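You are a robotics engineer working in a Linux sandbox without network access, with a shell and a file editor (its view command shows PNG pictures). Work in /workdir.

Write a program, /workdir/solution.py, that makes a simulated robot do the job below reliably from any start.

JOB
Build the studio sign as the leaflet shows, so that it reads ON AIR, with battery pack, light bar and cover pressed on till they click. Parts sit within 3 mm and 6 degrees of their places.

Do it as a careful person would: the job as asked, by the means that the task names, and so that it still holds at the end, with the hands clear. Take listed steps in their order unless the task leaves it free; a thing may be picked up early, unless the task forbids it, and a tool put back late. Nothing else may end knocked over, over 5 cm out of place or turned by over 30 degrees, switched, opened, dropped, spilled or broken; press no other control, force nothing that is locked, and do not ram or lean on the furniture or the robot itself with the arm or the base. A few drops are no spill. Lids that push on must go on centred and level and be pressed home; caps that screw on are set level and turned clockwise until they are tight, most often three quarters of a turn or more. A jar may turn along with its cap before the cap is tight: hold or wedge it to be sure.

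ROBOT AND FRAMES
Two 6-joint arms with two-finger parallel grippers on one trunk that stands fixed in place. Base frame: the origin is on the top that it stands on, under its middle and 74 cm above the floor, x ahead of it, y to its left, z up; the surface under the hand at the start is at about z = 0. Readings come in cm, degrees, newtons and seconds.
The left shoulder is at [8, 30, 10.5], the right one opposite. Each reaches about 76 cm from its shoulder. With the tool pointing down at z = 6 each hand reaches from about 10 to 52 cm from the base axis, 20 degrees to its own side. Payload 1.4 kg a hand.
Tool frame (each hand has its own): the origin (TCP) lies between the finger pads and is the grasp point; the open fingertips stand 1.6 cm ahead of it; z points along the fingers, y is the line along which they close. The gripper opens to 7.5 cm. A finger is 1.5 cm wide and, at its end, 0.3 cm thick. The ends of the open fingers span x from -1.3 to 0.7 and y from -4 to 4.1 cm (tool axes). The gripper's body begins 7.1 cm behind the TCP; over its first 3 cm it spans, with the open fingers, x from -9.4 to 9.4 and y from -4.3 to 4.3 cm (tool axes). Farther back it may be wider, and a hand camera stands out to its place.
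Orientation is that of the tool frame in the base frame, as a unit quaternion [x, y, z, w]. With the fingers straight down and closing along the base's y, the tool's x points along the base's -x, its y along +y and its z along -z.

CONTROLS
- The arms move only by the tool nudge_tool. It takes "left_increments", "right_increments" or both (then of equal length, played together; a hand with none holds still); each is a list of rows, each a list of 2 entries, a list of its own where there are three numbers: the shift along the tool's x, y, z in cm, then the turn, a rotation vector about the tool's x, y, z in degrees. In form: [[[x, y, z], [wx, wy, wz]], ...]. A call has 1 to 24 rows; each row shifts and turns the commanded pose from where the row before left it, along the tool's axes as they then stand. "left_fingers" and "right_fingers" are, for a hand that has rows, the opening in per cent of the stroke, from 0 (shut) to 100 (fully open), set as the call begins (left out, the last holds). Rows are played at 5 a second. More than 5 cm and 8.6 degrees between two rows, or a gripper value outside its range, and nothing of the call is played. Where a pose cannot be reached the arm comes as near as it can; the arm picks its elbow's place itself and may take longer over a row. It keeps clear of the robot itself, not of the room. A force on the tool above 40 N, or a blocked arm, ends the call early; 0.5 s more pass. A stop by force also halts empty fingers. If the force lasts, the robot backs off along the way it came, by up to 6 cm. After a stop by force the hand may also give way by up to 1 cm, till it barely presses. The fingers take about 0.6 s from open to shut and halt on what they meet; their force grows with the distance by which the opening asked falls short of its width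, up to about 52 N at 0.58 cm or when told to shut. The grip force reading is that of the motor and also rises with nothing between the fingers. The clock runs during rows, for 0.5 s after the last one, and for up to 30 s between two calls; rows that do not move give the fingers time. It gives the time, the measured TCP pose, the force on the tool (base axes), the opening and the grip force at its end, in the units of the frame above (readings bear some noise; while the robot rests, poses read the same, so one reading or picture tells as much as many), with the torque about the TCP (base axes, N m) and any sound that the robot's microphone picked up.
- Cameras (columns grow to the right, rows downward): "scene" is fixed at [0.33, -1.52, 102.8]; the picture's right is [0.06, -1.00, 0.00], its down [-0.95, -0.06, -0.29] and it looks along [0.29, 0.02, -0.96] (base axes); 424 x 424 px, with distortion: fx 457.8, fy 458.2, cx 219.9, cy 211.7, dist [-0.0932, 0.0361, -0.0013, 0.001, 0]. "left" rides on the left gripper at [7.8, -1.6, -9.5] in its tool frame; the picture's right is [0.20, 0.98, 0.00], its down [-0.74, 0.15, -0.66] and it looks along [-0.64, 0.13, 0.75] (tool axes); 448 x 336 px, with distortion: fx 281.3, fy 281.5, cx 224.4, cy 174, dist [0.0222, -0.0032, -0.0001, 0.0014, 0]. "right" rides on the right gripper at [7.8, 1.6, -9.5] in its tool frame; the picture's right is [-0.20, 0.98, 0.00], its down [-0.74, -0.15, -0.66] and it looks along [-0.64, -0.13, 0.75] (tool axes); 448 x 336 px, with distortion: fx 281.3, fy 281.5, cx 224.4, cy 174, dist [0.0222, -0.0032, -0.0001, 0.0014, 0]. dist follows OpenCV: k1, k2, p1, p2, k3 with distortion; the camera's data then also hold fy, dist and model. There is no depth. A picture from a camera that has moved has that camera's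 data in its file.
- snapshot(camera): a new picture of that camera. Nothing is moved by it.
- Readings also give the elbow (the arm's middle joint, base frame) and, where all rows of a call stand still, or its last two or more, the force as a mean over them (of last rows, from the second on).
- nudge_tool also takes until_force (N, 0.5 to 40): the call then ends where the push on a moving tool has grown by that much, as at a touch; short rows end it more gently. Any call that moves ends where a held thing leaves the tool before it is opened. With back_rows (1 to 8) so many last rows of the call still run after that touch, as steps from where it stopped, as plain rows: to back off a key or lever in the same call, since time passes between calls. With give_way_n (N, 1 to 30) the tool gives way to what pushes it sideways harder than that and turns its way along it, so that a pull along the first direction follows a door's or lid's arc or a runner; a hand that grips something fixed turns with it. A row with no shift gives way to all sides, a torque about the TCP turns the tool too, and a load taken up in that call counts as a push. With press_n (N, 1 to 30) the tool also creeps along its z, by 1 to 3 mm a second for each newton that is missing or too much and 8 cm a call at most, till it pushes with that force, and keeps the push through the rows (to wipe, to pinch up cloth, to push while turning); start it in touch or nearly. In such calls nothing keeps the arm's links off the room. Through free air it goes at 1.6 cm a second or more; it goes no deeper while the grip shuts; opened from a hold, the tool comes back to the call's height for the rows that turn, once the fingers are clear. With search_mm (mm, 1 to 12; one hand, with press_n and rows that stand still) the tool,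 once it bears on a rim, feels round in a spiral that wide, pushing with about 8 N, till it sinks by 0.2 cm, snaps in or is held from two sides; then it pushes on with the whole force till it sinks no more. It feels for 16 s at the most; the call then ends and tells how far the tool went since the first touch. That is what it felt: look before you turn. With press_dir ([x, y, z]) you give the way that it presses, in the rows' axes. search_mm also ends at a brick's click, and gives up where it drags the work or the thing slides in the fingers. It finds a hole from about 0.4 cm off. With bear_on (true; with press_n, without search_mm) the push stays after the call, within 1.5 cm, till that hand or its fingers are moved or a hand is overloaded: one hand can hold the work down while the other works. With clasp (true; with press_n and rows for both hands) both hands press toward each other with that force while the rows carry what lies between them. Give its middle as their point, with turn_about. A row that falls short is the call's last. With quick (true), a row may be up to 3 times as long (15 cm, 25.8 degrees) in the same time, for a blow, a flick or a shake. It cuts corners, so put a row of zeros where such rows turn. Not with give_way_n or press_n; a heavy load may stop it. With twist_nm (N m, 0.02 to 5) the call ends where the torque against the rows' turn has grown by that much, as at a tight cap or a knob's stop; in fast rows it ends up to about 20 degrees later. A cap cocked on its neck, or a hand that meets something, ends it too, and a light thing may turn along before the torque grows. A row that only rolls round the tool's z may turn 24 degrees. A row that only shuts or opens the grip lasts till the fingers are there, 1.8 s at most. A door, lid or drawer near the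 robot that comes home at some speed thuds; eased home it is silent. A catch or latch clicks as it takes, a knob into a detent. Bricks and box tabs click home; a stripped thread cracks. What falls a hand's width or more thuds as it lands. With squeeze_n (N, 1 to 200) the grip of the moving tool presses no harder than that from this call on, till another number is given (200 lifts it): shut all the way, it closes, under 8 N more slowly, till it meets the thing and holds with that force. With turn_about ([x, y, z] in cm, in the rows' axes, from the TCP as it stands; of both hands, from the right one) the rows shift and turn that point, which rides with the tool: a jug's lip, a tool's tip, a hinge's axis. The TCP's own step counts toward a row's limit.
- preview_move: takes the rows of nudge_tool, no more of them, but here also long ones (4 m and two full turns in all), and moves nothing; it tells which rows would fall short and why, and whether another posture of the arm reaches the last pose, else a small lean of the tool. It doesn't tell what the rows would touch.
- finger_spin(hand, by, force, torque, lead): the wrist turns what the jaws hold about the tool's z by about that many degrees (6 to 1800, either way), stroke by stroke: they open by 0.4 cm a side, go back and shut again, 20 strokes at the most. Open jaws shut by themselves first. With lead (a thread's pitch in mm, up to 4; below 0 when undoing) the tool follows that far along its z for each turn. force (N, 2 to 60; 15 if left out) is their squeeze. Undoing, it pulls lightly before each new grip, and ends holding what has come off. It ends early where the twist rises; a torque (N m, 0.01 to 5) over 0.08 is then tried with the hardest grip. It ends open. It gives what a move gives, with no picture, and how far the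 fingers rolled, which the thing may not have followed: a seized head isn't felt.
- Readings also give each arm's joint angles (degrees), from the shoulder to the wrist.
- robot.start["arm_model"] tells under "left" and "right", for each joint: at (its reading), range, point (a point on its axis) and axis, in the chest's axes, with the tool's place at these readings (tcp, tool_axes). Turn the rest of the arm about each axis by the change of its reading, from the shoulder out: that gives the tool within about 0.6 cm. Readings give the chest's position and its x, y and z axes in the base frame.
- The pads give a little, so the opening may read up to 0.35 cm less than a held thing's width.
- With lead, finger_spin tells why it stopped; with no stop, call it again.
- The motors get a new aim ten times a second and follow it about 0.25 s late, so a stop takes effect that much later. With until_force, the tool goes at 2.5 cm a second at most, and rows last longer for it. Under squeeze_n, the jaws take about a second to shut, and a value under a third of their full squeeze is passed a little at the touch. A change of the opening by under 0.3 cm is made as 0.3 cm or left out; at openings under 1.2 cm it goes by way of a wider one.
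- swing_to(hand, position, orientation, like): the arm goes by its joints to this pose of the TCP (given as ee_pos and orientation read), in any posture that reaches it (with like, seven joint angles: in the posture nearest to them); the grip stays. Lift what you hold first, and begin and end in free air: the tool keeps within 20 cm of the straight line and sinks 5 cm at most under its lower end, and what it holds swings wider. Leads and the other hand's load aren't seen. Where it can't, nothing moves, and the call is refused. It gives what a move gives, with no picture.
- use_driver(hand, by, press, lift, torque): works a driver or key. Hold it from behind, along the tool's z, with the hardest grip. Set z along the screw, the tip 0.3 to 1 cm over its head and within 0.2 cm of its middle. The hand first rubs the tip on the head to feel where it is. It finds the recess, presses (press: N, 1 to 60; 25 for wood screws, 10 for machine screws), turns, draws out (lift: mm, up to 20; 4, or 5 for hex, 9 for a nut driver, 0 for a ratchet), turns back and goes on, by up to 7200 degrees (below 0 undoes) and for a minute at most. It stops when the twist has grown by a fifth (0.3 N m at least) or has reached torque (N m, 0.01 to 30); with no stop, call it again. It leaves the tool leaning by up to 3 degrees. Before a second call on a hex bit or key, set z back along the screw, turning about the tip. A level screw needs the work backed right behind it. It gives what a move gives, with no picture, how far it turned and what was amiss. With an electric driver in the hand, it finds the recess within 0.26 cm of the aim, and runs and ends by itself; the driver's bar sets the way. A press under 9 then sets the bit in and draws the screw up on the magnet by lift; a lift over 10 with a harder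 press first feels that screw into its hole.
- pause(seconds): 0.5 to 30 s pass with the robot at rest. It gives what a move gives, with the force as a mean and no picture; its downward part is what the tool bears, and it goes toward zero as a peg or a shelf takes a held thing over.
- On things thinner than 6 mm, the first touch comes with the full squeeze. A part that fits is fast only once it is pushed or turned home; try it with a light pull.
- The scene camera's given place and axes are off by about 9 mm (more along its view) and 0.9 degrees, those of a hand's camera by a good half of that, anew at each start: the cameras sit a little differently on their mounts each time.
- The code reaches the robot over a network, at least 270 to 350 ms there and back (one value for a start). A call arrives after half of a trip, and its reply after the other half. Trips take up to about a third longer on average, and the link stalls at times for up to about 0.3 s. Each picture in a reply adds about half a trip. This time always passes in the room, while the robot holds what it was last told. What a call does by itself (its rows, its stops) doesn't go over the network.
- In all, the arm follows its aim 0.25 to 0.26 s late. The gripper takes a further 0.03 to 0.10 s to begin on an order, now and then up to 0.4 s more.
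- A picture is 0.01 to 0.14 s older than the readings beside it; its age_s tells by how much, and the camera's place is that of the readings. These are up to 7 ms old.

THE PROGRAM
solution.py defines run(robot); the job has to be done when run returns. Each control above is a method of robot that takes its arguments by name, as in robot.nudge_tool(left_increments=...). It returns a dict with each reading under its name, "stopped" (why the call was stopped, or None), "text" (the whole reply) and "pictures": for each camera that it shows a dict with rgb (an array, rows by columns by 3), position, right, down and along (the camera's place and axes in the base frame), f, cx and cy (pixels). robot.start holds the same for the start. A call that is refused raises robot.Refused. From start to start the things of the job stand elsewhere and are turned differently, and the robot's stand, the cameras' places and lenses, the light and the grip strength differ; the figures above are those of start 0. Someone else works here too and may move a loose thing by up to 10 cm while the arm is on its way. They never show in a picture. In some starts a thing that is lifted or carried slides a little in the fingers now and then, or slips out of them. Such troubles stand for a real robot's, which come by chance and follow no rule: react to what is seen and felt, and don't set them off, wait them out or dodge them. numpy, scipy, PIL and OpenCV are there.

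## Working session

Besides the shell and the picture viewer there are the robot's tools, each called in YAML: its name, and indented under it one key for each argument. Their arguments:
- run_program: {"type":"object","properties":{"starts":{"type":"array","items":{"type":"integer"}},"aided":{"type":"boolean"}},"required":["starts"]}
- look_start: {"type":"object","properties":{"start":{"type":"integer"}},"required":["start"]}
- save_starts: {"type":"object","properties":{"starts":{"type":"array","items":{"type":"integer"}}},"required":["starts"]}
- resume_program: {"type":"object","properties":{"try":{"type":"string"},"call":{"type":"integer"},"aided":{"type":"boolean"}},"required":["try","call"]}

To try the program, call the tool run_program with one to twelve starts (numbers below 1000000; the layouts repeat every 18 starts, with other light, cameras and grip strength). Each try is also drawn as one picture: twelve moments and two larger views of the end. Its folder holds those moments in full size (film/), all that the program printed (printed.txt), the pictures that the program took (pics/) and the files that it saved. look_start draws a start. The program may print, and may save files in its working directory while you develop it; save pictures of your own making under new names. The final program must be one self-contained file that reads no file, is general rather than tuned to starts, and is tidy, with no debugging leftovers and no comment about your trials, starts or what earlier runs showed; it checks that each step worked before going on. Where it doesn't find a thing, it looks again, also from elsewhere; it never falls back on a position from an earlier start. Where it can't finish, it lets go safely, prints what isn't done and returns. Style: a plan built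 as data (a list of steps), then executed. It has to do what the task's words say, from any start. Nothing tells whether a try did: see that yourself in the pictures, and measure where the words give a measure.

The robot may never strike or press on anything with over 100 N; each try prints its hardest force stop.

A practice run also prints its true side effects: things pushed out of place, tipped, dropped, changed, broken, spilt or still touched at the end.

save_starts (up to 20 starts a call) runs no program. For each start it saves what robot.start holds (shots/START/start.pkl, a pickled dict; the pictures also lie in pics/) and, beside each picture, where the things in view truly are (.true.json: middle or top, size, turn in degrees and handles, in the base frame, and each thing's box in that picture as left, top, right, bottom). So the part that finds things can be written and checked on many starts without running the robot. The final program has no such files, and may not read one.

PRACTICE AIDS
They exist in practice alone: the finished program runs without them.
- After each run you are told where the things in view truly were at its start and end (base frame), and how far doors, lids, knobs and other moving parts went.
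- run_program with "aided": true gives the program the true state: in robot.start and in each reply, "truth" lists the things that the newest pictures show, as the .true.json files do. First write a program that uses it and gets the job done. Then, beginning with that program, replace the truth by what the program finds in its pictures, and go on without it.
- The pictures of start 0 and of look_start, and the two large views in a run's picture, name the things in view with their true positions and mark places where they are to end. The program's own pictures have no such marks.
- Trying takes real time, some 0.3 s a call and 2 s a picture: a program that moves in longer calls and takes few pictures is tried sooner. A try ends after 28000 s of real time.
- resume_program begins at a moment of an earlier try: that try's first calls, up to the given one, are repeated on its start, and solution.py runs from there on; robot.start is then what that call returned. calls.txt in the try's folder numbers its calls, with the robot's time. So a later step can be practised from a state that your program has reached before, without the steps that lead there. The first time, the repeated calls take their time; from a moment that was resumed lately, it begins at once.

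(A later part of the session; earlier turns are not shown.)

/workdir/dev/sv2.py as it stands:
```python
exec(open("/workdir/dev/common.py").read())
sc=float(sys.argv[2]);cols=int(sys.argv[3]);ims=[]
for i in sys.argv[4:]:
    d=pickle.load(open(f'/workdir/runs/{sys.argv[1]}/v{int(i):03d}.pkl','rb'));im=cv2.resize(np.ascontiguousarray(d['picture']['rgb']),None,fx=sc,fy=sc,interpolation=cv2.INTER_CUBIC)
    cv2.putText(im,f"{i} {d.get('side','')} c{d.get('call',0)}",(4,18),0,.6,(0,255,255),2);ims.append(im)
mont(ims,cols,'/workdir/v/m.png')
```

```bash
cd /workdir; cat src/k_find.py
```

```text
# ---------------------------------------------------------------- finding the parts

LEVEL = np.diag([0.35, 0.35, 0.08, 0.6, 0.6, 6]) ** 2
PROPPED = np.diag([0.5, 0.5, 0.5, 4, 4, 4]) ** 2
IN_SLOT = np.diag([0.06, 0.06, 0.4, 1.5, 1.5, 1]) ** 2
VIEW_ERROR = np.diag([0.12, 0.12, 0.12, 0.5, 0.5, 0.5]) ** 2
PATCH_MERIT, CLEAR_LEAD, CLEAR_EDGES, SIDES_TO_TRY = 0.09, 2.5, 0.45, 4
OVERVIEWS = lattice((-22, -4, 12), (-30, -10, 10, 28, 44), [1])


def ground(points):
    """The height of the table, the board or the plinth under points."""
    on_plinth = (np.abs(points[..., :2] - (PLINTH_X, 0)) < PLINTH_HALF).all(-1)
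    return np.where(on_plinth, PLINTH_TOP, BOARD_TOP * (np.abs(points[..., :2]) < BOARD_HALF).all(-1))


def unsunk(part, T):
    """The pose, raised if it has the part sunk into the table or the board."""
    points = apply(T, part.shape.points)
    floor = BOARD_TOP * (np.abs(points[:, :2]) + 0.5 < BOARD_HALF).all(1)
    return shift(0, 0, max(0, (floor - points[:, 2]).max() - 0.1)) @ T


def fallen(part, T):
    """The pose, lowered till the part touches the ground."""
    points = apply(T, part.shape.points)
    return shift(0, 0, min(0, (ground(points) - points[:, 2]).max())) @ T


def askew(part, angle):
    """The pose, from its seat, of a short part with one end on the floor of its slot and the other on the rim."""
    end = np.sign(angle) * part.shape.high[0]
    return shift(part.depth / math.tan(math.radians(angle)) - end, 0, 0) @ pose(rot(Y, angle)) @ shift(-end, 0, 0)


def propped_up(part, T, eye):
    """Poses of a long part with one end raised, which look much the same from the eye as a level pose."""
    ends = apply(T, part.middle + np.outer((1, -1), X) * part.shape.high[0])
    for high, low in (ends, ends[::-1]):
        for rise in (3, 6, 9):
            axis = np.cross(unit(high - low), unit(high - low + (eye - high) * rise / (eye - high)[2]))
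            yield turn_at(rot(axis, math.degrees(math.asin(np.linalg.norm(axis)))), low) @ T


def skin(view, part, T, spot):
    """The nearest point of the part's body in each small patch of the picture round a spot, and its paint.

    The metal bar mirrors what is round it, so only its upper face counts.
    """
    points, paint, eye = apply(T, part.body), part.paint, view.T[:3, 3]
    if part.lamps is not None:
        above = part.body + part.grain * T[2, :3]
        upper = ((above < part.shape.low) | (above > part.shape.high)).any(1)
        points, paint = points[upper], paint[upper]
    order = np.linalg.norm(points - eye, axis=1).argsort()
    patches = np.floor(view.project(points[order]) * np.linalg.norm(spot - eye) / (1.5 * part.grain * view.f))
    nearest = order[np.unique(patches @ (1, 1e5), return_index=True)[1]]
    return points[nearest], paint[nearest]


def painted(view, points, paint):
    """How much the picture looks like the paint at each of the points."""
    return view.lookup(view.likeness, view.project(points), paint)


def lamps_right(view, part, T, others):
    """The pose, turned upside down if that is how the lamps show."""
    return max((T, T @ part.upside_down), key=lambda place: glow(view, part, place, others))


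class Guess:
    """A pose that a part may be in, near a spot, and how well it suits the last view that it was held against."""

    def __init__(self, part, T, spot=None):
        self.part, self.T = part, T
        self.spot = apply(T, part.middle) if spot is None else spot
        self.doubt, self.merit, self.edges, self.colour, self.hits, self.shown = PROPPED, 0, 0, 0, 0, 0

    def fitted(self, view, others, doubt, thorough=False):
        """A new guess, moved onto the edges in the view as far as the doubt allows."""
        part, pivot, T = self.part, apply(self.T, self.part.middle), lamps_right(view, self.part, self.T, others)
        if view.arm:
            doubt = doubt + view.arm.calibration.uncertainty(view.arm.side, view.arm.q, pivot)

        def sampler(motion):
            return edge_samples([view], part.shape, T, others, motion)

        if thorough:
            motion = match_edges(sampler, pivot, doubt)[0]
        else:
            reaches = [r for r in (8, 6, 4, 4) if r < 0.5 * view.f / np.linalg.norm(pivot - view.T[:3, 3])]
            motion = fit_motion(sampler(np.eye(4)), pivot, doubt, reaches + [3, 3])[0]
        motion, H, _, fit = fit_motion(sampler(motion), pivot, doubt, (2, 2), motion)
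        step, prior = untwist(motion, pivot), np.linalg.inv(doubt)
        guess = Guess(part, motion @ T, self.spot).rated(view, others)
        guess.doubt = np.linalg.inv(prior + H / 8) + VIEW_ERROR
        guess.edges = fit.sum() / max(len(fit), 20)
        guess.merit += 0.5 * part.grain * (fit - 0.4).sum() - 0.08 * step @ prior @ step
        return guess

    def rated(self, view, others):
        """Rates the guess by the colours alone."""
        part = self.part
        points, paint = skin(view, part, self.T, self.spot)
        shown = unhidden(view, points, others)
        colours, self.shown = painted(view, points, paint) * shown, shown.mean()
        lit = glow(view, part, self.T, others)
        self.colour = 1 if lit > 0.8 else colours.sum() / max(np.count_nonzero(colours), 15)
        self.merit, self.hits = PATCH_MERIT * colours.sum() + 2 * lit, (colours > 0.5).sum()
        return self

    def faces(self, view):
        """How squarely the view shows the side that tells how the part is turned."""
        return abs(self.T[:3, :3] @ self.part.face @ unit(apply(self.T, self.part.middle) - view.T[:3, 3]))

    def sound(self):
        """A face in the shade takes on the table's colour, so very good edges make up for that."""
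        return (self.edges > 0.35 and self.colour > 0.25 and self.edges + self.colour / 3 > 0.66
                or self.edges > 0.66 and self.colour > -0.3 and self.hits > 40 and not self.part.long)


def rough_guesses(view, part, spot, reach, each):
    """For each way of resting, so many different poses near a spot whose paint suits the picture best."""
    steps = 1.5 * part.grain * np.arange(-(reach // (1.5 * part.grain)), reach // (1.5 * part.grain) + 1)
    places = lattice(spot[0] + steps, spot[1] + steps, [0])
    places[:, 2] = ground(places)
    middle, found = places[len(places) // 2], []
    for rest in part.rests:
        guesses = []
        for turn in range(0, 180 if len(part.symmetries) > 1 and abs(rest[2, 2]) > 0.9 else 360, 4 if part.long else 10):
            T = pose(rot(Z, turn)) @ rest
            points, paint = skin(view, part, shift(middle) @ T, spot)
            scores = painted(view, points - middle + places[:, None], paint).sum(1)
            guesses.append(Guess(part, shift(places[scores.argmax()]) @ T, spot))
            guesses[-1].merit = PATCH_MERIT * scores.max()
        found += best_of(guesses, each)
    return found


def best_of(guesses, count):
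    """The best guesses that are not alike."""
    kept = []
    for guess in sorted(guesses, key=lambda guess: -guess.merit):
        if len(kept) < count and all(guess.part is not other.part or guess.part.apart(guess.T, other.T) > 1.2 for other in kept):
            kept.append(guess)
    return kept


class Finder:
    """Finds loose parts by their colour and tells them apart by their shape."""

    def __init__(self, world, eyes):
        self.world, self.eyes = world, eyes
        self.blues = {"scene": [], "left": [], "right": []}

    def study(self, view, sought):
        """Rates every pixel for each paint, from -1 to 1, but no higher than 0 where something else is known to be."""
        on_board = cover(view, [corners(BOARD)[1::2] * (0.97, 0.99, 1)], 0) & ~cover(view, [corners(PLINTH)], 3)
        tint = tints(view.rgb)
        samples = tint[on_board & view.free]
        if len(samples) > (2000 if view.arm else 1000):
            self.blues[view.camera].append(np.median(samples[samples[:, 0] < np.percentile(samples[:, 0], 15) + 0.2], 0))
        if not any(self.blues.values()):
            raise Trouble("too little of the work board shows")
        board = np.median(self.blues[view.camera] or sum(self.blues.values(), []), 0)
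        warm, green, light = np.moveaxis(tint - board, -1, 0)
        grey = np.minimum.reduce([ramp(warm, 0.18, 0.36), ramp(warm - 0.25 * on_board, 0.8, 0.66), ramp(abs(green), 0.16, 0.08)])
        likeness = np.stack([np.minimum(grey, ramp(light, -0.8, -0.4)), ramp(green, 0.15, 0.35),
                             np.maximum(np.minimum(grey, ramp(light, 0.2, -0.2)), ramp(light, -0.5, -0.9)),
                             ramp(green, -0.2, -0.45)], -1)
        feet = [(self.world.calibration.base() @ T, half) for T, half in FEET]
        known = cover(view, [corners(b) for b in self.world.surroundings + feet]
                      + [[(*xy, PLINTH_TOP) for xy in slot] for slot in SLOTS], 1)
        known |= cover(view, [corners(b) for b in HOLDERS], 1) & (light < 0.5)
        for colour in PAINTS:
            alike = [apply(part.pose, part.shape.corners) for part in self.world.standing(sought) if colour in part.paint]
            likeness[(known | cover(view, alike, 1)) & (likeness[..., colour] > 0), colour] = 0
        view.likeness, view.bright = (likeness * view.free[..., None]).astype(np.float32), light > 0.3
        return view

    def find_leaflet(self, view):
        """Finds the leaflet on its easel behind the board; if it does not show, its whole row is kept out of."""
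        self.world.surroundings = list(NEIGHBOURS)
        self.study(view, [])
        across = np.arange(-LEAFLET_HALF - 3, LEAFLET_HALF + 3.1, 0.25)
        strip = apply(LEAFLET, lattice([0], across, (0.6, 1.2, 1.8, 2.4)))
        weights = np.repeat(np.where(np.abs(across) < LEAFLET_HALF, 1, -1), 4)
        places = np.arange(-8, 8.1, 0.25)
        scores = painted(view, strip + places[:, None, None] * Y, WHITE) @ weights / len(weights)
        likely = places[(scores > scores.max() - 0.06) | (scores.max() < 0.4)]
        self.world.surroundings.append(box((-0.3, likely.min() - LEAFLET_HALF, 0), (15, likely.max() + LEAFLET_HALF, 30), LEAFLET))

    def patches(self, view, parts):
        """The middles of the patches of the parts' colour that nothing known accounts for, the largest first."""
        part, size = parts[0], 4 if view.arm else 2
        mask = (self.study(view, parts).likeness[..., part.colour] > 0) & (view.bright | (part.colour != WHITE))
        labels, count = ndimage.label(ndimage.binary_opening(mask, np.ones((size, size))), np.ones((3, 3)))
        height = np.mean([apply(rest, part.middle)[2] for rest in part.rests]) + BOARD_TOP
        found = []
        for label in range(1, count + 1):
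            points = view.at_height(np.argwhere(labels == label)[:, ::-1], height)
            spot, length = points.mean(0), np.linalg.norm(np.ptp(points, axis=0))
            area = len(points) * (np.linalg.norm(spot - view.T[:3, 3]) / view.f) ** 2
            if (area > 4 and length > 7 if part.long else area > 0.8 and length < 16) and self.world.on_bench(spot):
                found.append((area, spot))
        return [spot for _, spot in sorted(found, key=lambda patch: -patch[0])]

    def identify(self, view, sought, hint):
        """The best guesses for what a close view shows where the hint is."""
        others, parts = self.eyes.occluders(sought), self.kin(hint.part)
        rough = [guess for part in parts for guess in rough_guesses(view, part, hint.spot, 2.5, 4)]
        seats = [Guess(part, part.seats[0] @ turn, hint.spot) for part in parts for turn in (np.eye(4), HALF_TURN)
                 if np.linalg.norm(apply(part.seats[0], part.middle) - hint.spot) < 4]
        leaning = [Guess(seat.part, seat.T @ askew(seat.part, angle), hint.spot)
                   for seat in seats if not seat.part.long for angle in (-29, -21, 21, 29)]
        level = best_of([guess.fitted(view, others, LEVEL) for guess in rough + [hint]]
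                        + [guess.fitted(view, others, IN_SLOT) for guess in seats]
                        + [guess.fitted(view, others, PROPPED) for guess in leaning], 8)
        propped = [guess.fitted(view, others, PROPPED, rank < 3) for rank, guess in enumerate([hint] + level)]
        if hint.part.long and level[0].edges < 0.75:
            propped += [Guess(hint.part, T, hint.spot).fitted(view, others, 4 * PROPPED, True)
                        for T in propped_up(hint.part, best_of(level + propped, 1)[0].T, view.T[:3, 3])]
        for guess in propped:
            guess.merit -= 1
        return best_of(level + propped, 2)

    def close_view(self, hint, parts, sights=()):
        """A view of the telling side of what the hint suggests, along another line than the sights; None if out of reach."""
        part, T = hint.part, hint.T

        def dislike(sight):
            return (12 * (np.abs(sight @ T[:3, :3] @ part.face) - 0.77) ** 2 + 4 * (sight @ T[:3, 0]) ** 2
                    + sum(4 * np.exp(-((sight - old) ** 2).sum(1) / 0.25) for old in sights))

        arm = self.eyes.go_to_see(self.world.free_arms(), apply(T, part.shape.corners), 26 if part.long else 16, dislike, parts)
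        return arm and self.study(self.eyes.look(arm), parts)

    def inspect(self, part, T, parts):
        """Looks at what seems to be the part, or another of the parts, from more sides if need be, and notes what it is."""
        hint, sights, best, credit = Guess(part, T), [], None, 0
        for _ in range(SIDES_TO_TRY):
            view = self.close_view(hint, parts, sights)
            if view is None:
                break
            sights.append(unit(hint.spot - view.T[:3, 3]))
            first, *rest = self.identify(view, parts, hint)
            print('   inspect', view.arm.side, '%.2f' % view.fit, hint.spot, *[describe(g) for g in (first, *rest)], 'f%.2f' % first.faces(view))  #DBG
            clear = min(1, first.edges / CLEAR_EDGES, (first.merit - max([guess.merit for guess in rest], default=0)) / CLEAR_LEAD)
            if first.faces(view) < 0.45 or view.sees(apply(first.T, first.part.shape.corners)).sum() < 7:
                clear /= 4
            if first.sound() and first.shown > 0.4 and clear > credit:
                best, credit = first, clear
            if credit == 1 or first.colour < 0:
                break
            if first.colour > 0.3:
                hint = Guess(first.part, first.T)
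        if best and (best.part.doubt is None or credit >= best.part.credit):
            for other in self.kin(part):
                if other.pose is not None and np.linalg.norm(apply(other.pose, other.middle) - apply(best.T, best.part.middle)) < 1.2:
                    other.lose(other.pose)
            best.part.pose, best.part.doubt, best.part.credit = unsunk(best.part, best.T), best.doubt, credit
            print('  found', best.part.name, 'credit %.2f' % credit, off_truth(best.part, best.T))  #DBG

    def sight(self, part, view):
        """Corrects the pose of a known part by a close view, unless it is hidden in that."""
        others = self.eyes.occluders([part])
        self.study(self.eyes.hide_arms(view, subject=apply(part.pose, part.shape.points)), [part])
        guess = best_of([Guess(part, part.pose).fitted(view, others, part.doubt + LEVEL / 2, wide) for wide in (True, False)], 1)[0]
        print('   sight', '%.2f' % view.fit, describe(guess), untwist(guess.T @ inv(part.pose), guess.spot), off_truth(part, guess.T))  #DBG
        if guess.shown < 0.15:
            return part.pose
        discoloured = guess.colour < 0.2 and guess.faces(view) > 0.3 and not guess.sound()
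        if guess.edges < 0.4 or discoloured or gap(guess.T, part.pose)[1] > 25:
            part.doubt = None
            raise Trouble(f"the {part.name} is not as it was")
        part.pose, part.doubt = counted([view], part, guess.T, part.pose, others), guess.doubt
        return part.pose

    def confirm(self, part):
        """Looks whether a part that has been let go stands in its slot, the right way round."""
        seat, others = part.seats[0], self.eyes.occluders([part])
        part.doubt = None
        view = self.close_view(Guess(part, seat), [part])
        if view:
            guess, *rest = best_of([Guess(part, seat @ turn).fitted(view, others, IN_SLOT, True) for turn in (np.eye(4), HALF_TURN)], 2)
            print('  confirm', view.arm.side, '%.2f' % view.fit, *[describe(g) for g in (guess, *rest)], untwist(guess.T @ inv(seat), seat[:3, 3]), 'apart %.2f' % part.apart(guess.T, seat), off_truth(part, seat))  #DBG
            if guess.sound() or guess.edges > 0.5 and guess.colour > 0 or guess.edges > 0.7 and not part.long:
                part.pose, part.doubt = guess.T, guess.doubt
        if not part.is_home():
            part.doubt = None
            self.locate(part)

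    def review(self):
        """Looks from above whether the loose parts are still where they were, and finds again those that are not."""
        loose = [part for part in self.world.standing() if not part.seated]
        view = self.study(self.eyes.scene(), loose)
        for part in loose:
            guess = Guess(part, part.pose).rated(view, self.eyes.occluders([part]))
            if guess.shown > 0.4 and guess.colour < -0.6 and (guess.faces(view) > 0.3 or not part.tall):
                print('  gone', describe(guess), off_truth(part, part.pose))  #DBG
                part.doubt = None
        for part in loose:
            self.locate(part)

    def outlooks(self, near):
        """Views to search, with ever more effort: from above as things are, with the arms aside, then from the hands."""
        yield self.eyes.scene()
        self.world.park()
        yield self.eyes.scene()
        for place in sorted(OVERVIEWS, key=lambda place: np.linalg.norm(place - near)):
            arm = self.eyes.go_to_see(self.world.free_arms(), place + lattice((-6, 6), (-9, 9), [0]), 32,
                                      lambda sight: 6 * (1 + sight[:, 2]))
            if arm:
                yield self.eyes.look(arm)
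                yield self.eyes.scene()

    def kin(self, part):
        """The loose parts that look like this one from afar."""
        return [other for other in self.world.parts.values()
                if (other.colour, other.long) == (part.colour, part.long) and not (other.seated or self.world.holder(other))]

    def missing(self, part):
        return [other for other in self.kin(part) if not other.is_known()]

    def search(self, view, part, tried):
        """Inspects all in a view that looks like the part; no spot is tried more than twice."""
        done = []
        while self.missing(part):
            parts = self.missing(part)
            spots = [spot for spot in self.patches(view, parts)
                     if sum(np.linalg.norm((spot - old)[:2]) < 1.5 for old in tried + done) < 2]
            if not spots:
                return
            done.append(spots[0])
            tried.append(spots[0])
            rough = [guess for some in parts for guess in rough_guesses(view, some, spots[0], 5 if part.long else 2, 1)]
            hint = best_of(rough, 1)[0]
            if hint.merit > 1.5:
                self.inspect(hint.part, hint.T, parts)

    def locate(self, part):
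        """Makes sure that the part's pose is known from a close look. Letters that turn up on the way are noted too.

        A doubtful find is taken only when some more searching has brought nothing better.
        """
        if part.doubt is None and part.pose is not None:
            self.inspect(part, part.pose, [part])
        if part.is_known():
            return
        if part.doubt is None:
            part.lose(part.last_pose if part.pose is None else part.pose)
        tried = []
        for count, view in enumerate(self.outlooks(np.zeros(3) if part.last_pose is None else part.last_pose[:3, 3])):
            self.search(view, part, tried)
            if count == 1 and part.doubt is None and part.last_pose is not None:
                self.inspect(part, fallen(part, part.last_pose), self.missing(part))
            if part.is_known() or part.doubt is not None and count > 6 * self.world.failures:
                break
        if part.doubt is None:
            raise Trouble(f"the {part.name} is nowhere to be seen")
        part.credit = 1
```

```bash
cd /workdir; sed -n '267,330p' runs/056_start405/log.txt | cut -c1-230; grep -n -A14 "== find red panel" runs/056_start405/log.txt | cut -c1-230; grep -n "lose\|last_pose" src/*.py
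```

```text
v096 == recheck letter O call 397 t 849.2 cpu 90
v097   confirm left 0.70 | O up[-0.01 -0.01  1.  ] m6.5 e0.69 c0.77 s0.90 [ -0.     0.03   0.1   -1.12   0.47 179.52] apart 0.15 
v098 == recheck letter N call 400 t None cpu 91
v099   confirm right 0.50 | N up[-0.03 -0.01  1.  ] m4.1 e0.50 c0.61 s0.91 | N up[0.01 0.01 1.  ] m-0.2 e0.36 c0.14 s0.81 [-0.08  0.6   0.4   1.6   0.5   0.7 ] apart 0.76 
v100    inspect right 0.48 [-10.18   5.42   5.48] | N up[-0.02 -0.01  1.  ] m7.3 e0.61 c0.61 s0.94 | N up[-1.   -0.01 -0.  ] m1.1 e0.51 c0.33 s0.76 f0.81
v100   found letter N credit 1.00 
v101 recheck letter N: no way to take the letter N to its place
v101 == recheck letter N call 407 t None cpu 95
v103    inspect right 0.50 [-10.39   5.24   5.6 ] | N up[-0.02 -0.02  1.  ] m6.9 e0.65 c0.46 s0.94 | N up[ 0.   -1.   -0.01] m0.3 e0.42 c0.11 s0.60 f0.83
v103   found letter N credit 1.00 
v103 recheck letter N: no way to take the letter N to its place
v103 == recheck letter R call 413 t 887.0 cpu 99
v104   confirm right 0.62 | R up[ 0.01 -0.    1.  ] m8.2 e0.69 c0.54 s0.89 | R up[-0.01 -0.01  1.  ] m0.5 e0.33 c0.27 s0.92 [-0.04 -0.04  0.17 -0.44  0.16 -0.02] apart 0.19 
v105   gone | N up[-0.02 -0.02  1.  ] m-1.0 e0.00 c-0.70 s0.90 
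v106    inspect right 0.60 [-10.56   5.31   5.71] | N up[-0.    0.01  1.  ] m7.9 e0.73 c0.41 s0.90 | N up[ 0.   -0.01  1.  ] m1.4 e0.52 c-0.16 s0.89 f0.72
v106   found letter N credit 1.00 
v106 == recheck letter I call 418 t None cpu 102
v107   confirm right 0.57 | I up[ 0. -0.  1.] m6.5 e0.71 c0.55 s0.83 [ -0.01   0.02   0.1   -0.04  -0.26 179.94] apart 0.11 
v108 == recheck letter A call 421 t None cpu 103
v109   confirm right 0.65 | A up[ 0. -0.  1.] m4.6 e0.69 c0.00 s0.85 [ 0.   -0.03  0.07 -0.11  0.02  0.11] apart 0.08 
v110 == park left arm call 424 t None cpu 103
v110 == park right arm call 425 t 909.8 cpu 104
v110 Not done: the letter N is not in place
v110 end call 427 t 919.0 cpu 104
28:v014 == find red panel call 43 t None cpu 34
29-v015    inspect right 0.74 [  0.   -18.3    4.84] | panel up[ 0.01 -0.04  1.  ] m49.4 e0.68 c0.93 s1.00 | panel up[0.01 0.   1.  ] m26.7 e0.31 c0.81 s1.00 f0.69
30-v015   found red panel credit 1.00 
31-v015 == find cover call 45 t None cpu 39
32-v016    inspect right 0.94 [  0.   -29.5    1.85] | cover up[0. 0. 1.] m49.6 e0.82 c0.98 s0.94 | cover up[0.   0.05 1.  ] m42.7 e0.83 c0.97 s0.93 f0.80
33-v016   found cover credit 1.00 
34-v016 == fit battery pack call 48 t None cpu 41
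35-v017  pick right seat 2.2 2.6 [ 0.   -0.26 -0.97] 134.0
36-v018    sight 0.99 | pack up[ 0.   -0.01  1.  ] m17.7 e0.96 c0.98 s1.00 [-0.02  0.25 -0.03  0.24 -0.24  0.15] 
37-v019    sight 0.98 | pack up[-0.   -0.01  1.  ] m18.0 e0.96 c0.96 s1.00 [ 0.02  0.02 -0.01 -0.11 -0.24 -0.37] 
38-v019   closed 2.6 2.52 [-0.02 -0.04  0.    0.15 -0.17  0.3 ]
39-v019  move right seat 1.1 [ 0.   -0.26 -0.97] 153.3
40-v019   seat at call 58
41-v020   hold 0.85 fit 0.87 [ 0.03  0.   -0.04 -0.04  0.05 -0.02] 
42-v021   hold 0.82 fit 0.79 [ 0.03  0.04 -0.03 -0.01  0.03  0.15] 
src/a_kin.py:84:    """Tool orientation from the direction of the fingers and the line along which they close."""
src/c_models.py:101:        self.pose, self.last_pose, self.doubt, self.seated = None, None, None, False
src/c_models.py:105:        """Tells whether the part has been seen from close by, and clearly enough to tell it from all others."""
src/c_models.py:108:    def lose(self, last_pose):
src/c_models.py:109:        self.pose, self.last_pose, self.doubt, self.seated = None, last_pose, None, False
src/f_space.py:110:    """Postures from a to b, so close that nothing on the arm moves much more than step between them."""
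src/g_arm.py:156:            part.lose(self.pose() @ self.hold)
src/k_find.py:211:        """The best guesses for what a close view shows where the hint is."""
src/k_find.py:229:    def close_view(self, hint, parts, sights=()):
src/k_find.py:244:            view = self.close_view(hint, parts, sights)
src/k_find.py:262:                    other.lose(other.pose)
src/k_find.py:267:        """Corrects the pose of a known part by a close view, unless it is hidden in that."""
src/k_find.py:285:        view = self.close_view(Guess(part, seat), [part])
src/k_find.py:344:        """Makes sure that the part's pose is known from a close look. Letters that turn up on the way are noted too.
src/k_find.py:353:            part.lose(part.last_pose if part.pose is None else part.pose)
src/k_find.py:355:        for count, view in enumerate(self.outlooks(np.zeros(3) if part.last_pose is None else part.last_pose[:3, 3])):
src/k_find.py:357:            if count == 1 and part.doubt is None and part.last_pose is not None:
src/k_find.py:358:                self.inspect(part, fallen(part, part.last_pose), self.missing(part))
src/l_skills.py:61:        """Lines the open hand up with the part as sight finds it in a view, closes in and shuts the fingers on it."""
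src/l_skills.py:77:        print('  closed', grasp.width, arm.opening, untwist(inv(grasp.T) @ inv(place) @ arm.pose(), FINGERTIP))  #DBG
src/n_job.py:102:        if part.last_pose is not None and not (part.clicked or self.world.holder(part)):
src/n_job.py:117:        if any(self.things[name].last_pose is not None for name in ("red panel", "cover")):
```

```bash
cd /workdir; grep -n -B1 -A40 "== find letter R" runs/056_start402/log.txt | cut -c1-230 | head -130
```

```text
23-v015 == find letter N call 51 t None cpu 38
24:v015 == find letter R call 51 t None cpu 38
25-v017    inspect left 0.00 [-23.23  29.71   2.88] | A up[ 0.96 -0.   -0.26] m-1.6 e0.26 c-0.13 s1.00 | A up[-0. -0.  1.] m-2.5 e0.18 c-0.11 s1.00 f0.02
26-v019    inspect left 0.00 [-23.22  29.75   2.88] | I up[ 0.99 -0.   -0.14] m-1.3 e0.30 c-0.07 s1.00 | A up[ 0.96 -0.   -0.26] m-1.5 e0.29 c-0.14 s1.00 f0.02
27-v044    inspect left 0.74 [-16.58  16.31   0.58] | I up[ 0. -0. -1.] m-8.7 e0.00 c-1.00 s0.53 | I up[ 0.98  0.17 -0.14] m-9.2 e0.37 c-0.67 s0.89 f0.02
28-v046    inspect left 0.00 [-23.87  29.33   2.88] | R up[0.01 0.02 1.  ] m3.5 e0.65 c-0.00 s1.00 | A up[ 0.96 -0.02 -0.28] m1.3 e0.35 c0.43 s1.00 f0.61
29-v048    inspect left 0.75 [-15.91  16.49   0.58] | R up[ 1.   -0.04 -0.01] m-6.6 e0.43 c-0.64 s1.00 | N up[-1.    0.04 -0.  ] m-7.0 e0.47 c-0.66 s1.00 f0.03
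30-v052 find letter R: the letter R is nowhere to be seen
31:v052 == find letter R call 121 t None cpu 67
32-v054    inspect left 0.00 [-23.2   29.51   2.88] | I up[ 0.99  0.   -0.14] m-2.1 e0.33 c-0.22 s1.00 | O up[-0. -0.  1.] m-2.9 e0.20 c-0.18 s1.00 f0.04
33-v056    inspect left 0.00 [-23.21  29.74   2.88] | A up[ 0.96  0.   -0.27] m-2.0 e0.22 c-0.15 s1.00 | A up[ 0.   -0.01  1.  ] m-2.9 e0.19 c-0.19 s1.00 f0.03
34-v060    inspect left 0.00 [-23.63  29.77   2.88] | O up[ 1.   -0.   -0.01] m-2.9 e0.19 c-0.21 s1.00 | O up[0. 0. 1.] m-3.0 e0.20 c-0.23 s1.00 f0.01
35-v082    inspect left 0.75 [-15.67  16.26   0.58] | I up[ 0.99 -0.01 -0.13] m-6.1 e0.47 c-0.64 s1.00 | R up[0.   0.02 1.  ] m-7.2 e0.43 c-0.69 s0.98 f0.05
36-v085    inspect left 0.82 [-15.66  16.42   0.58] | R up[ 1.   -0.02 -0.  ] m-3.3 e0.55 c-0.57 s1.00 | R up[ 1.    0.01 -0.  ] m-4.2 e0.51 c-0.60 s1.00 f0.05
37-v089    inspect right 0.00 [-22.93  29.01   2.88] | R up[0.   0.01 1.  ] m3.8 e0.64 c-0.07 s1.00 | A up[ 0.96  0.   -0.26] m0.3 e0.29 c0.27 s1.00 f0.60
38-v090 find letter R: the letter R is nowhere to be seen
39-v090 == find letter I call 198 t 531.4 cpu 98
40-v090 == find letter A call 198 t 531.4 cpu 98
41-v090 == find red panel call 198 t 531.4 cpu 98
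42-v091    inspect right 0.85 [  0.   -18.3    4.84] | panel up[-0.01  0.05  1.  ] m51.0 e0.83 c0.93 s0.90 | panel up[0. 0. 1.] m27.4 e0.37 c0.73 s0.93 f0.71
43-v091   found red panel credit 1.00 
44-v091 == find cover call 200 t None cpu 100
45-v092    inspect right 0.98 [  0.   -29.5    1.85] | cover up[0.   0.01 1.  ] m60.9 e0.93 c0.98 s1.00 | cover up[-0.  1. -0.] m32.6 e0.53 c0.77 s1.00 f0.79
46-v092   found cover credit 1.00 
47-v092 == fit battery pack call 202 t None cpu 101
48-v093  pick right seat 2.8 3.2 [ 0.  0. -1.] 539.3
49-v094    sight 0.94 | pack up[0. 0. 1.] m17.6 e0.91 c1.00 s1.00 [-0.02  0.44 -0.03 -0.55  0.05 -0.77] 
50-v095    sight 0.95 | pack up[0.01 0.   1.  ] m18.6 e0.93 c0.99 s1.00 [-0.    0.02 -0.03 -0.49  0.16 -0.  ] 
51-v095   closed 3.2 3.13 [-0.01 -0.02  0.    0.03  0.05 -0.04]
52-v095  move right seat 1.4 [ 0.  0. -1.] 561.8
53-v095   seat at call 213
54-v096   hold 0.84 fit 0.89 [ 0.02 -0.01  0.02  0.1  -0.13 -0.04] 
55-v097   hold 0.83 fit 0.83 [-0.01 -0.    0.   -0.06 -0.05 -0.06] 
56-v097      dip [-0. -0.] [-0.05  0.04 -0.39 -0.05  0.08 -0.4 ]
57-v097        push 5 0.43
58-v097        push 10 0.57
59-v097   entered True 583.5 
60-v097     ! 222  ['heard: snap']
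61-v097    press 15 True [-3.57 -0.12  1.99] [1.0, -1.6, 16.2]
62-v097 == latch battery pack call 225 t 590.2 cpu 104
63-v097 == fit light bar call 225 t 590.2 cpu 104
64-v098  pick left hand over 15.7 2.2 [0.5  0.87 0.  ] 521.4
65-v099    sight 0.69 | bar up[-0.01 -1.    0.01] m18.1 e0.86 c0.92 s1.00 [ 0.21 -0.13 -0.33  0.5   1.38  0.63] 
66-v100    sight 0.72 | bar up[-0.02 -1.    0.01] m16.6 e0.85 c0.89 s1.00 [ 0.08 -0.15 -0.05  0.35  0.35  0.12] 
67-v101    sight 0.67 | bar up[-0.02 -1.    0.01] m18.5 e0.88 c0.90 s1.00 [ 0.04 -0.1  -0.03  0.18  0.03  0.01] 
68-v101   closed 2.2 2.04 [-0.54  0.25 -0.09 -1.19 -0.77 -2.63]
69-v101  move left hand over 12.7 [0.5  0.87 0.  ] 622.7
70-v102   hold 0.79 fit 0.78 [-0.24 -0.02 -0.41  0.21 -1.84  0.16] 
71-v102   glow -0.0
```

```bash
cd /workdir; grep -n -A32 "== fit letter R" runs/056_start402/log.txt | cut -c1-230 | head -60; python3 dev/sv2.py 056_start402 1 3 17 19 46 54 60 89; sed -n 140,175p src/g_arm.py
```

```text
170:v125 == fit letter R call 368 t None cpu 121
171-v128    inspect left 0.00 [-23.22  29.71   2.88] | I up[ 0.99 -0.   -0.13] m-1.7 e0.37 c-0.21 s1.00 | A up[ 0.96 -0.   -0.26] m-2.0 e0.23 c-0.02 s1.00 f0.03
172-v130    inspect left 0.00 [-23.17  29.71   2.88] | A up[ 0.96 -0.   -0.26] m-2.7 e0.22 c-0.09 s1.00 | I up[ 0.99 -0.   -0.13] m-3.4 e0.27 c-0.24 s1.00 f0.11
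173-v155    inspect left 0.71 [-16.18  16.57   0.58] | R up[-0.98 -0.18 -0.04] m-5.1 e0.48 c-0.55 s1.00 | A up[ 0.96  0.   -0.26] m-6.5 e0.10 c-0.69 s1.00 f0.03
174-v158    inspect left 0.72 [-16.18  16.54   0.58] | I up[ 0.99 -0.06 -0.13] m-7.4 e0.35 c-0.73 s1.00 | A up[ 0.96 -0.05 -0.26] m-7.6 e0.39 c-0.78 s1.00 f0.03
175-v162 fit letter R: the letter R is nowhere to be seen
176:v162 == fit letter R call 437 t None cpu 140
177-v165    inspect right 0.00 [-23.1   29.56   2.88] | R up[0.   0.02 1.  ] m4.8 e0.77 c-0.12 s1.00 | I up[ 0.99  0.   -0.13] m-0.1 e0.23 c0.23 s1.00 f0.59
178-v165   found letter R credit 1.00 
179-v165  pick right set down 9.5 1.15 [ 0.26  0.   -0.97] 1065.5
180-v166    sight 0.65 | R up[-0.    0.01  1.  ] m14.4 e0.67 c0.96 s1.00 [ 0.47  0.03  0.16 -0.12 -0.19 -2.37] 
181-v167    sight 0.67 | R up[0.   0.01 1.  ] m14.7 e0.67 c0.99 s1.00 [ 0.32  0.19 -0.08  0.22 -0.15 -0.07] 
182-v167   closed 1.15 1.05 [ 0.07  0.02  0.11 -0.36  0.14  1.9 ]
183-v167  move right set down 8.5 [ 0.26  0.   -0.97] 1085.9
184-v168   hold 0.76 fit 0.81 [-0.02 -0.02 -0.2  -0.19 -0.63 -0.41] 
185-v168   down [-0.03 -0.01  0.16 -0.22 -0.01 -0.15]
186-v168  pick right seat 3.2 1.15 [ 0.  0. -1.] 1105.8
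187-v169    sight 0.00 | R up[0.   0.01 1.  ] m13.7 e0.67 c0.90 s1.00 [-0.22 -0.1   0.23  0.4  -0.11 -2.62] 
188-v169   closed 1.15 1.05 [-0.08  0.06 -0.02  0.04  0.08 -0.12]
189-v169  move right seat 2.0 [ 0.  0. -1.] 1123.7
190-v169   seat at call 467
191-v170   hold 0.77 fit 0.66 [-0.23  0.01 -0.11 -0.12 -2.77  0.01] 
192-v171   hold 0.79 fit 0.69 [ 0.01  0.01 -0.02 -0.05 -0.19 -0.03] 
193-v171      dip [-0. -0.] [ 0.01 -0.11 -0.53  0.01 -0.11 -0.54]
194-v171   entered True 1143.8 
195-v171    seat push 5 0.24
196-v171    seat push 9 0.21
197-v172   narrow 0.58 wide 0.65 0.25
198-v172   hold 0.79 fit 0.65 [-0.2  -0.04 -0.06  0.37 -1.44  0.11] 
199-v172    height 0.31 apart 0.36 
200-v173   confirm right 0.87 | R up[0.   0.01 1.  ] m7.6 e0.75 c1.00 s0.94 | R up[-0.03  0.03  1.  ] m1.0 e0.43 c0.34 s0.89 [ 0.01 -0.    0.12 -0.04 -0.65  0.11] apart 0.14 
201-v173 == fit letter I call 483 t None cpu 148
202-v174  pick right seat 4.5 1.15 [ 0.26  0.   -0.97] 1163.2
203-v175    sight 0.69 | I up[0.   0.01 1.  ] m7.8 e0.68 c1.00 s0.96 [ 0.25 -0.03 -0.14  0.13  0.29  2.77] 
204-v175   closed 1.15 0.99 [ 0.03  0.07  0.11 -0.24 -0.1  -0.17]
205-v175  move right seat 2.3 [ 0.26  0.   -0.97] 1179.7
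206-v175   seat at call 491
207-v177   hold 0.81 0.67 fit 0.60 [-0.02 -0.01 -0.13 -0.06  0.39 -0.07] 
208-v179   hold 0.78 0.66 fit 0.63 [-0.02 -0.01  0.05  0.01 -0.23 -0.12] 
        tools = place @ LEANS @ inv(hold)
        return tools[(np.minimum(leeway(self.joints(tools)), 3) - np.abs(LEAN_ANGLES) / 5).argmax()]

    def nudge(self, rows, advance=0, **options):
        """Plays rows that advance the joints' command by so much, and takes in what came of it."""
        reply = self.robot.nudge_tool(**{self.side + "_increments": rows}, **options)
        self.lead = self.lead + advance
        self.read(reply)
        self.hitch = self.reply["stopped"] or ("out of reach" if "out of reach" in self.reply["text"] else None)
        if self.hitch:
            self.lead, self.heading = np.zeros(6), np.zeros(6)
        if self.pressed and self.pressed.clicks and any(sound in str(reply.get("heard")) for sound in ("snap", "click")):
            self.pressed.clicked = True
        if self.part is not None and ("left the tool" in (self.hitch or "")
                                      or self.opening < self.grasp.width - min(0.8, 0.6 * self.grasp.width)):
            part, self.part = self.part, None
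            part.lose(self.pose() @ self.hold)
            raise Trouble(f"the {part.name} slipped out of the {self.side} hand")

    def command(self, aims):
        """Plays rows that take the joints' command through the aims; tells whether all of them were played."""
        dense = [self.q + self.lead]
        for aim in aims:
            T = forward(self.side, np.linspace(dense[-1], aim, 4))[0]
            distance, angle = 3 * np.max([gap(A, B) for A, B in zip(T, T[1:])], 0)
            dense += list(np.linspace(dense[-1], aim, 1 + max(1, math.ceil(max(distance / 4.7, angle / 8.2))))[1:])
        for batch in np.array_split(np.arange(1, len(dense)), math.ceil((len(dense) - 1) / 24)):
            T = forward(self.side, np.array(dense[batch[0] - 1:batch[-1] + 1]))[0]
            steps = [inv(A) @ B for A, B in zip(T, T[1:])]
            self.nudge([[S[:3, 3].tolist(), rotvec(S[:3, :3]).tolist()] for S in steps], dense[batch[-1]] - dense[batch[0] - 1])
            if self.hitch:
                return False
        return True

    def follow(self, postures, touching=False, bias=None):
        """Takes the joints through the postures; a bias makes the tool bear on what it touches.
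```

View /workdir/v/m.png

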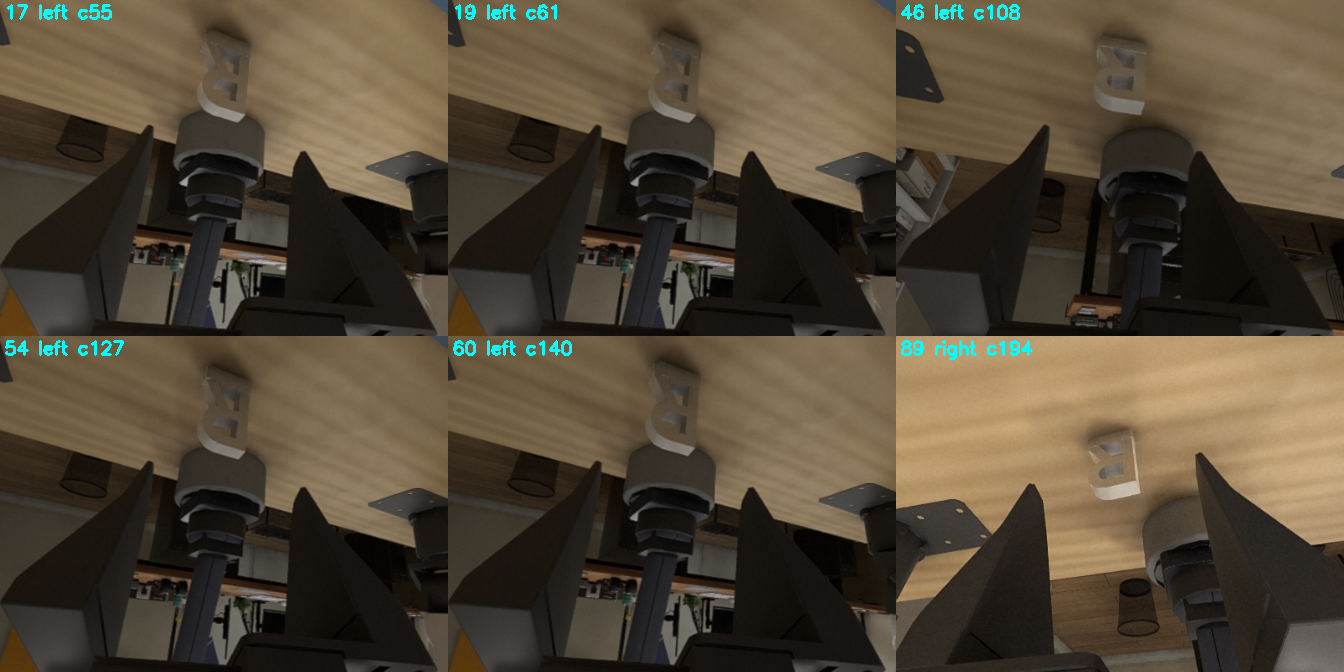

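```bash
cd /workdir; grep -n -A62 "== fit letter N" runs/056_start400/log.txt | cut -c1-210 | head -75
```

```text
131:v046 == fit letter N call 200 t None cpu 66
132-v047  pick left seat 3.3 1.15 [ 0.26  0.   -0.97] 461.6
133-v048    sight 0.67 | N up[-0.01  0.    1.  ] m16.1 e0.70 c0.97 s1.00 [ 0.37 -0.28  0.06 -0.63  0.38  0.21] 
134-v049    sight 0.65 | N up[0.   0.01 1.  ] m16.1 e0.71 c0.99 s1.00 [ 0.14 -0.08 -0.11 -0.36 -0.6  -0.36] 
135-v049   closed 1.15 1.01 [ 0.    0.07 -0.03 -0.79  0.16 -1.01]
136-v049  move left seat 1.5 [ 0.26  0.   -0.97] 489.4
137-v049   seat at call 213
138-v050   hold 0.76 fit 0.60 [ 0.   -0.02 -0.11  0.25  0.43  0.1 ] 
139-v051   hold 0.78 fit 0.61 [ 0.08 -0.03 -0.01  0.31  0.72 -0.09] 
140-v051      dip [-0. -0.] [-0.21 -0.05 -0.07 -0.21 -0.04 -0.04]
141-v051        push 5 -0.01
142-v051        push 10 0.03
143-v051      dip [ 0.06 -0.  ] [ 0.2  -0.23 -0.03  0.2  -0.24 -0.01]
144-v051        push 5 -0.08
145-v051        push 10 -0.13
146-v051      dip [ 0.06 -0.  ] [-0.12  0.19  0.1  -0.12  0.18  0.13]
147-v051        push 5 -0.20
148-v051      dip [ 0.06 -0.  ] [ 0.03  0.03 -0.12  0.03  0.04 -0.09]
149-v051        push 5 0.29
150-v051        push 10 0.75
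151-v051   entered True 539.2 
152-v051    seat push 5 0.09
153-v052   narrow 0.44 wide 0.65 0.65
154-v052   hold 0.74 fit 0.65 [ 1.22  0.04  0.47 -0.45 -2.53  0.02] 
155-v052    height -0.57 apart 1.66 
156-v054   narrow 0.41 wide 0.52 0.25
157-v054   hold 0.71 0.72 fit 0.52 [-0.99  0.02  0.89 -0.15  1.42 -0.12] 
158-v056   hold 0.71 0.73 fit 0.55 [-0.03 -0.03 -0.14  0.37  0.29  0.15] 
159-v056      dip [-0. -0.] [ 0.07 -0.12 -0.52  0.07 -0.11 -0.54]
160-v056   entered True 569.7 
161-v056    seat push 5 -0.03
162-v058   hold 0.72 0.73 fit 0.61 [ 0.01 -0.04 -0.03  0.2   0.06 -0.04] 
163-v058    height -0.05 apart 0.31 
164-v059   confirm left 0.61 | N up[ 0. -0.  1.] m-5.7 e0.23 c-0.63 s0.80 | N up[0.01 0.01 1.  ] m-6.0 e0.22 c-0.67 s0.79 [  0.     0.07  -0.32  -0.14  -0.02 179.67] apart 3.59 
165-v060    inspect left 0.62 [-10.12   4.9    5.08] | N up[-1.    0.01  0.  ] m9.0 e0.64 c1.00 s1.00 | N up[ 1.   -0.03  0.01] m5.8 e0.51 c1.00 s1.00 f0.73
166-v060   found letter N credit 1.00 
167-v060 fit letter N: the letter N is not in its place
168:v060 == fit letter N call 258 t None cpu 84
169-v062    inspect left 0.72 [-10.29   2.93   4.89] | N up[-1.    0.02  0.  ] m13.8 e0.80 c1.00 s1.00 | R up[-1.    0.03 -0.  ] m5.5 e0.58 c0.61 s1.00 f0.83
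170-v062   found letter N credit 1.00 
171-v062  pick left hand over 15.0 1.15 [0.97 0.   0.26] 609.7
172-v063    sight 0.67 | N up[-1.    0.02  0.01] m4.5 e0.51 c1.00 s0.81 [-0.03  0.19  0.04 -0.6  -0.01  0.58] 
173-v064    sight 0.67 | N up[-1.    0.03  0.02] m5.1 e0.56 c1.00 s0.83 [-0.04  0.08  0.07 -0.46 -0.5   0.42] 
174-v064   closed 1.15 1.1 [-0.08  0.13 -0.17 -0.65  0.76  0.12]
175-v064  move left hand over 12.6 [0.97 0.   0.26] 632.5
176-v065   hold 0.63 fit 0.73 [-0.18 -0.    0.09 -0.02  0.19 -0.02] 
177-v066   hand-over 0.00 fit 0.65 [-0.02  0.15  0.38  0.94 -0.1  -0.79] 
178-v067   hand-over 0.00 fit 0.62 [-0.05 -0.04 -0.07  2.27 -1.49 -1.43] 
179-v068   hand-over 0.00 fit 0.77 [-1.42 -0.75  1.21  2.65 -0.38 -2.14] 
180-v068   closed 1.15 1.06 [ 0.02 -0.08  0.04  0.24  0.09  0.16]
181-v068  move right seat 1.9 [-0.26  0.   -0.97] 659.8
182-v068   seat at call 288
183-v069   hold 0.77 fit 0.64 [ 1.13 -0.01  0.35 -0.39 -0.37 -0.42] 
184-v070   narrow 0.66 wide 0.79 0.25
185-v070   hold 0.82 fit 0.79 [ 0.36  0.06  0.97 -0.32 -0.24  0.26] 
186-v070      dip [-0. -0.] [-0.15  0.06 -0.51 -0.15  0.06 -0.5 ]
187-v070   entered True 675.3 
188-v070    seat push 5 0.15
189-v071   hold 0.80 fit 0.79 [-0.06 -0.02  0.05  0.17 -0.28 -0.24] 
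190-v071    height 0.09 apart 0.10 
191-v072   confirm right 0.79 | N up[-0.    0.01  1.  ] m9.5 e0.79 c1.00 s0.89 | N up[-0.   -0.02  1.  ] m2.7 e0.53 c0.14 s0.92 [ 0.02 -0.01  0.08  0.01 -0.41 -0.15] apart 0.09 
192-v072 == fit letter R call 303 t None cpu 94
193-v073  pick left set down 9.3 1.15 [-0.26  0.   -0.97] 691.6
194-v074    sight 0.71 | R up[0. 0. 1.] m13.0 e0.56 c0.98 s1.00 [0.02 0.11 0.07 0.4  0.25 0.3 ] 
195-v074   closed 1.15 1.06 [-0.05  0.    0.16 -0.05 -0.51 -2.42]
196-v074  move left set down 8.2 [-0.26  0.   -0.97] 724.0
197-v075   hold 0.59 fit 0.53 [ 0.01 -0.03  0.05  0.35  1.05  0.01] 
198-v075   down [-0.    0.01  0.04 -0.04  0.01  0.03]
199-v075  pick right seat 3.1 1.15 [ 0.  0. -1.] 703.8
200-v076    sight 0.72 | R up[ 0.01 -0.    1.  ] m14.2 e0.70 c0.88 s1.00 [ 0.19 -0.02  0.03  0.17  0.45  0.11] 
201-v076   closed 1.15 1.03 [ 0.11 -0.07  0.08  0.15  0.11  0.14]
202-v076  move right seat 1.8 [ 0.  0. -1.] 764.9
203-v076   seat at call 332
204-v077   hold 0.82 fit 0.67 [ 0.09  0.    0.02 -0.1   0.43  0.  ] 
205-v078   hold 0.83 fit 0.69 [ 0.    0.   -0.   -0.09  0.04 -0.07] 
```

```bash
cd /workdir; grep -n -A50 "== fit letter N" runs/056_start406/log.txt | cut -c1-210 | head -62
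```

```text
118:v041 == fit letter N call 174 t None cpu 56
119-v042  pick left seat 2.3 1.15 [ 0.26  0.   -0.97] 406.0
120-v043    sight 0.70 | N up[-0.01  0.    1.  ] m16.4 e0.68 c0.99 s1.00 [-0.13  0.15  0.05 -1.36  1.16  0.29] 
121-v043   closed 1.15 1.03 [ 0.05 -0.02  0.02  0.06  0.17 -0.09]
122-v043  move left seat 1.4 [ 0.26  0.   -0.97] 421.6
123-v043   seat at call 182
124-v044   hold 0.78 fit 0.66 [-0.05 -0.03  0.12  0.29  0.23  0.06] 
125-v045   hold 0.78 fit 0.62 [ 0.07 -0.01  0.    0.13  0.73  0.03] 
126-v045      dip [-0. -0.] [-0.08  0.19 -0.02 -0.08  0.18 -0.02]
127-v045        push 5 -0.03
128-v045        push 10 -0.07
129-v045      dip [-0.   -0.06] [-0.1  -0.03 -0.07 -0.1  -0.01 -0.06]
130-v045        push 5 -0.01
131-v045        push 10 0.03
132-v045      dip [ 0.06 -0.06] [-0.1  -0.06 -0.01 -0.1  -0.05  0.02]
133-v045        push 5 -0.09
134-v045      dip [ 0.12 -0.  ] [ 0.2   0.08 -0.75  0.2   0.1  -0.73]
135-v045   entered True 459.4 
136-v045    seat push 5 0.11
137-v046   narrow 0.53 wide 0.68 0.25
138-v046   hold 0.78 fit 0.68 [ 1.31  0.06  0.48 -0.34 -0.2   0.14] 
139-v046    height -0.64 apart 1.56 
140-v048   hold 0.74 0.65 fit 0.49 [-0.31 -0.07  0.35 -0.06 -0.26 -0.61] 
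141-v050   narrow 0.48 wide 0.51 0.25
142-v050   hold 0.70 0.65 fit 0.51 [-0.62  0.05  1.03  0.19  0.66  0.35] 
143-v050      dip [-0. -0.] [ 0.08 -0.18 -0.91  0.08 -0.14 -0.9 ]
144-v050   entered True 486.7 
145-v050    seat push 5 -0.61
146-v052   narrow 0.60 wide 0.64 0.25
147-v052   hold 0.73 0.65 fit 0.64 [-0.15  0.01 -0.3  -0.23 -3.17  0.14] 
148-v052    height -0.38 apart 0.86 
149-v053   confirm left 0.64 | N up[-0.02  0.01  1.  ] m-4.2 e0.20 c0.27 s0.82 | N up[-0.01  0.    1.  ] m-4.9 e0.30 c-0.41 s0.75 [ -0.     0.22  -0.43   1.19   2.12 179.47] apart 3.91 
150-v054    inspect left 0.65 [-10.12   4.9    5.08] | N up[0.01 0.01 1.  ] m10.6 e0.76 c1.00 s1.00 | N up[ 0. -0.  1.] m5.5 e0.51 c0.48 s1.00 f0.76
151-v054   found letter N credit 1.00 
152-v054 fit letter N: the letter N is not in its place
153:v054 == fit letter N call 222 t None cpu 68
154-v056    inspect left 0.68 [-10.57   5.39   6.14] | N up[0.   0.02 1.  ] m12.2 e0.77 c1.00 s1.00 | N up[-0.01  0.   -1.  ] m3.9 e0.47 c0.35 s1.00 f0.74
155-v056   found letter N credit 1.00 
156-v056  pick left seat 2.7 1.15 [ 0.26  0.   -0.97] 511.3
157-v057    sight 0.75 | N up[0.   0.01 1.  ] m5.8 e0.59 c0.97 s0.86 [-0.03  0.04  0.04  0.09  0.26  2.08] 
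158-v058    sight 0.74 | N up[-0.  0.  1.] m9.2 e0.67 c0.98 s0.82 [ 0.08  0.05  0.03  0.25  0.6  -2.76] 
159-v058   closed 1.15 1.01 [ 0.   -0.08 -0.04  0.32  0.62  0.89]
160-v058  move left seat 1.3 [ 0.26  0.   -0.97] 533.5
161-v058   seat at call 236
162-v059   hold 0.75 fit 0.74 [-0.13 -0.   -0.08  0.17  0.07  0.17] 
163-v060   hold 0.81 fit 0.65 [ 0.01 -0.01 -0.01  0.05  0.15 -0.04] 
164-v060      dip [-0. -0.] [0.25 0.11 0.13 0.25 0.11 0.1 ]
165-v060        push 5 -0.18
166-v060      dip [-0. -0.] [-0.08  0.02 -0.75 -0.08  0.   -0.75]
167-v060   entered True 548.5 
168-v060    seat push 5 0.18
169-v061   hold 0.74 fit 0.62 [-0.09 -0.03  0.11 -0.12 -0.11 -0.29] 
170-v061    height 0.06 apart 0.11 
171-v062   confirm left 0.66 | N up[0.   0.01 1.  ] m8.1 e0.70 c0.97 s0.88 | N up[-0.01  0.    1.  ] m0.7 e0.43 c0.12 s0.82 [-0.01  0.07  0.08 -0.09 -0.4  -0.25] apart 0.13 
172-v062 == fit letter R call 252 t None cpu 75
173-v063  pick right set down 10.5 1.15 [-0.71  0.   -0.71] 477.7
174-v064    sight 0.67 | R up[-0.  0.  1.] m15.0 e0.67 c0.88 s1.00 [ 0.41 -0.26  0.18  0.09  0.74 -0.97] 
175-v065    sight 0.63 | R up[-0.01  0.    1.  ] m15.5 e0.67 c0.85 s1.00 [ 0.03  0.01  0.    0.36 -0.02  0.18] 
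176-v065   closed 1.15 1.04 [-0.17 -0.18  0.01  2.25  0.53 -1.54]
177-v065  move right set down 8.7 [-0.71  0.   -0.71] 594.7
178-v066   hold 0.70 fit 0.00 [0. 0. 0. 0. 0. 0.] 
179-v066   down [-0.14 -0.17  0.01  0.2   0.14 -0.11]
```

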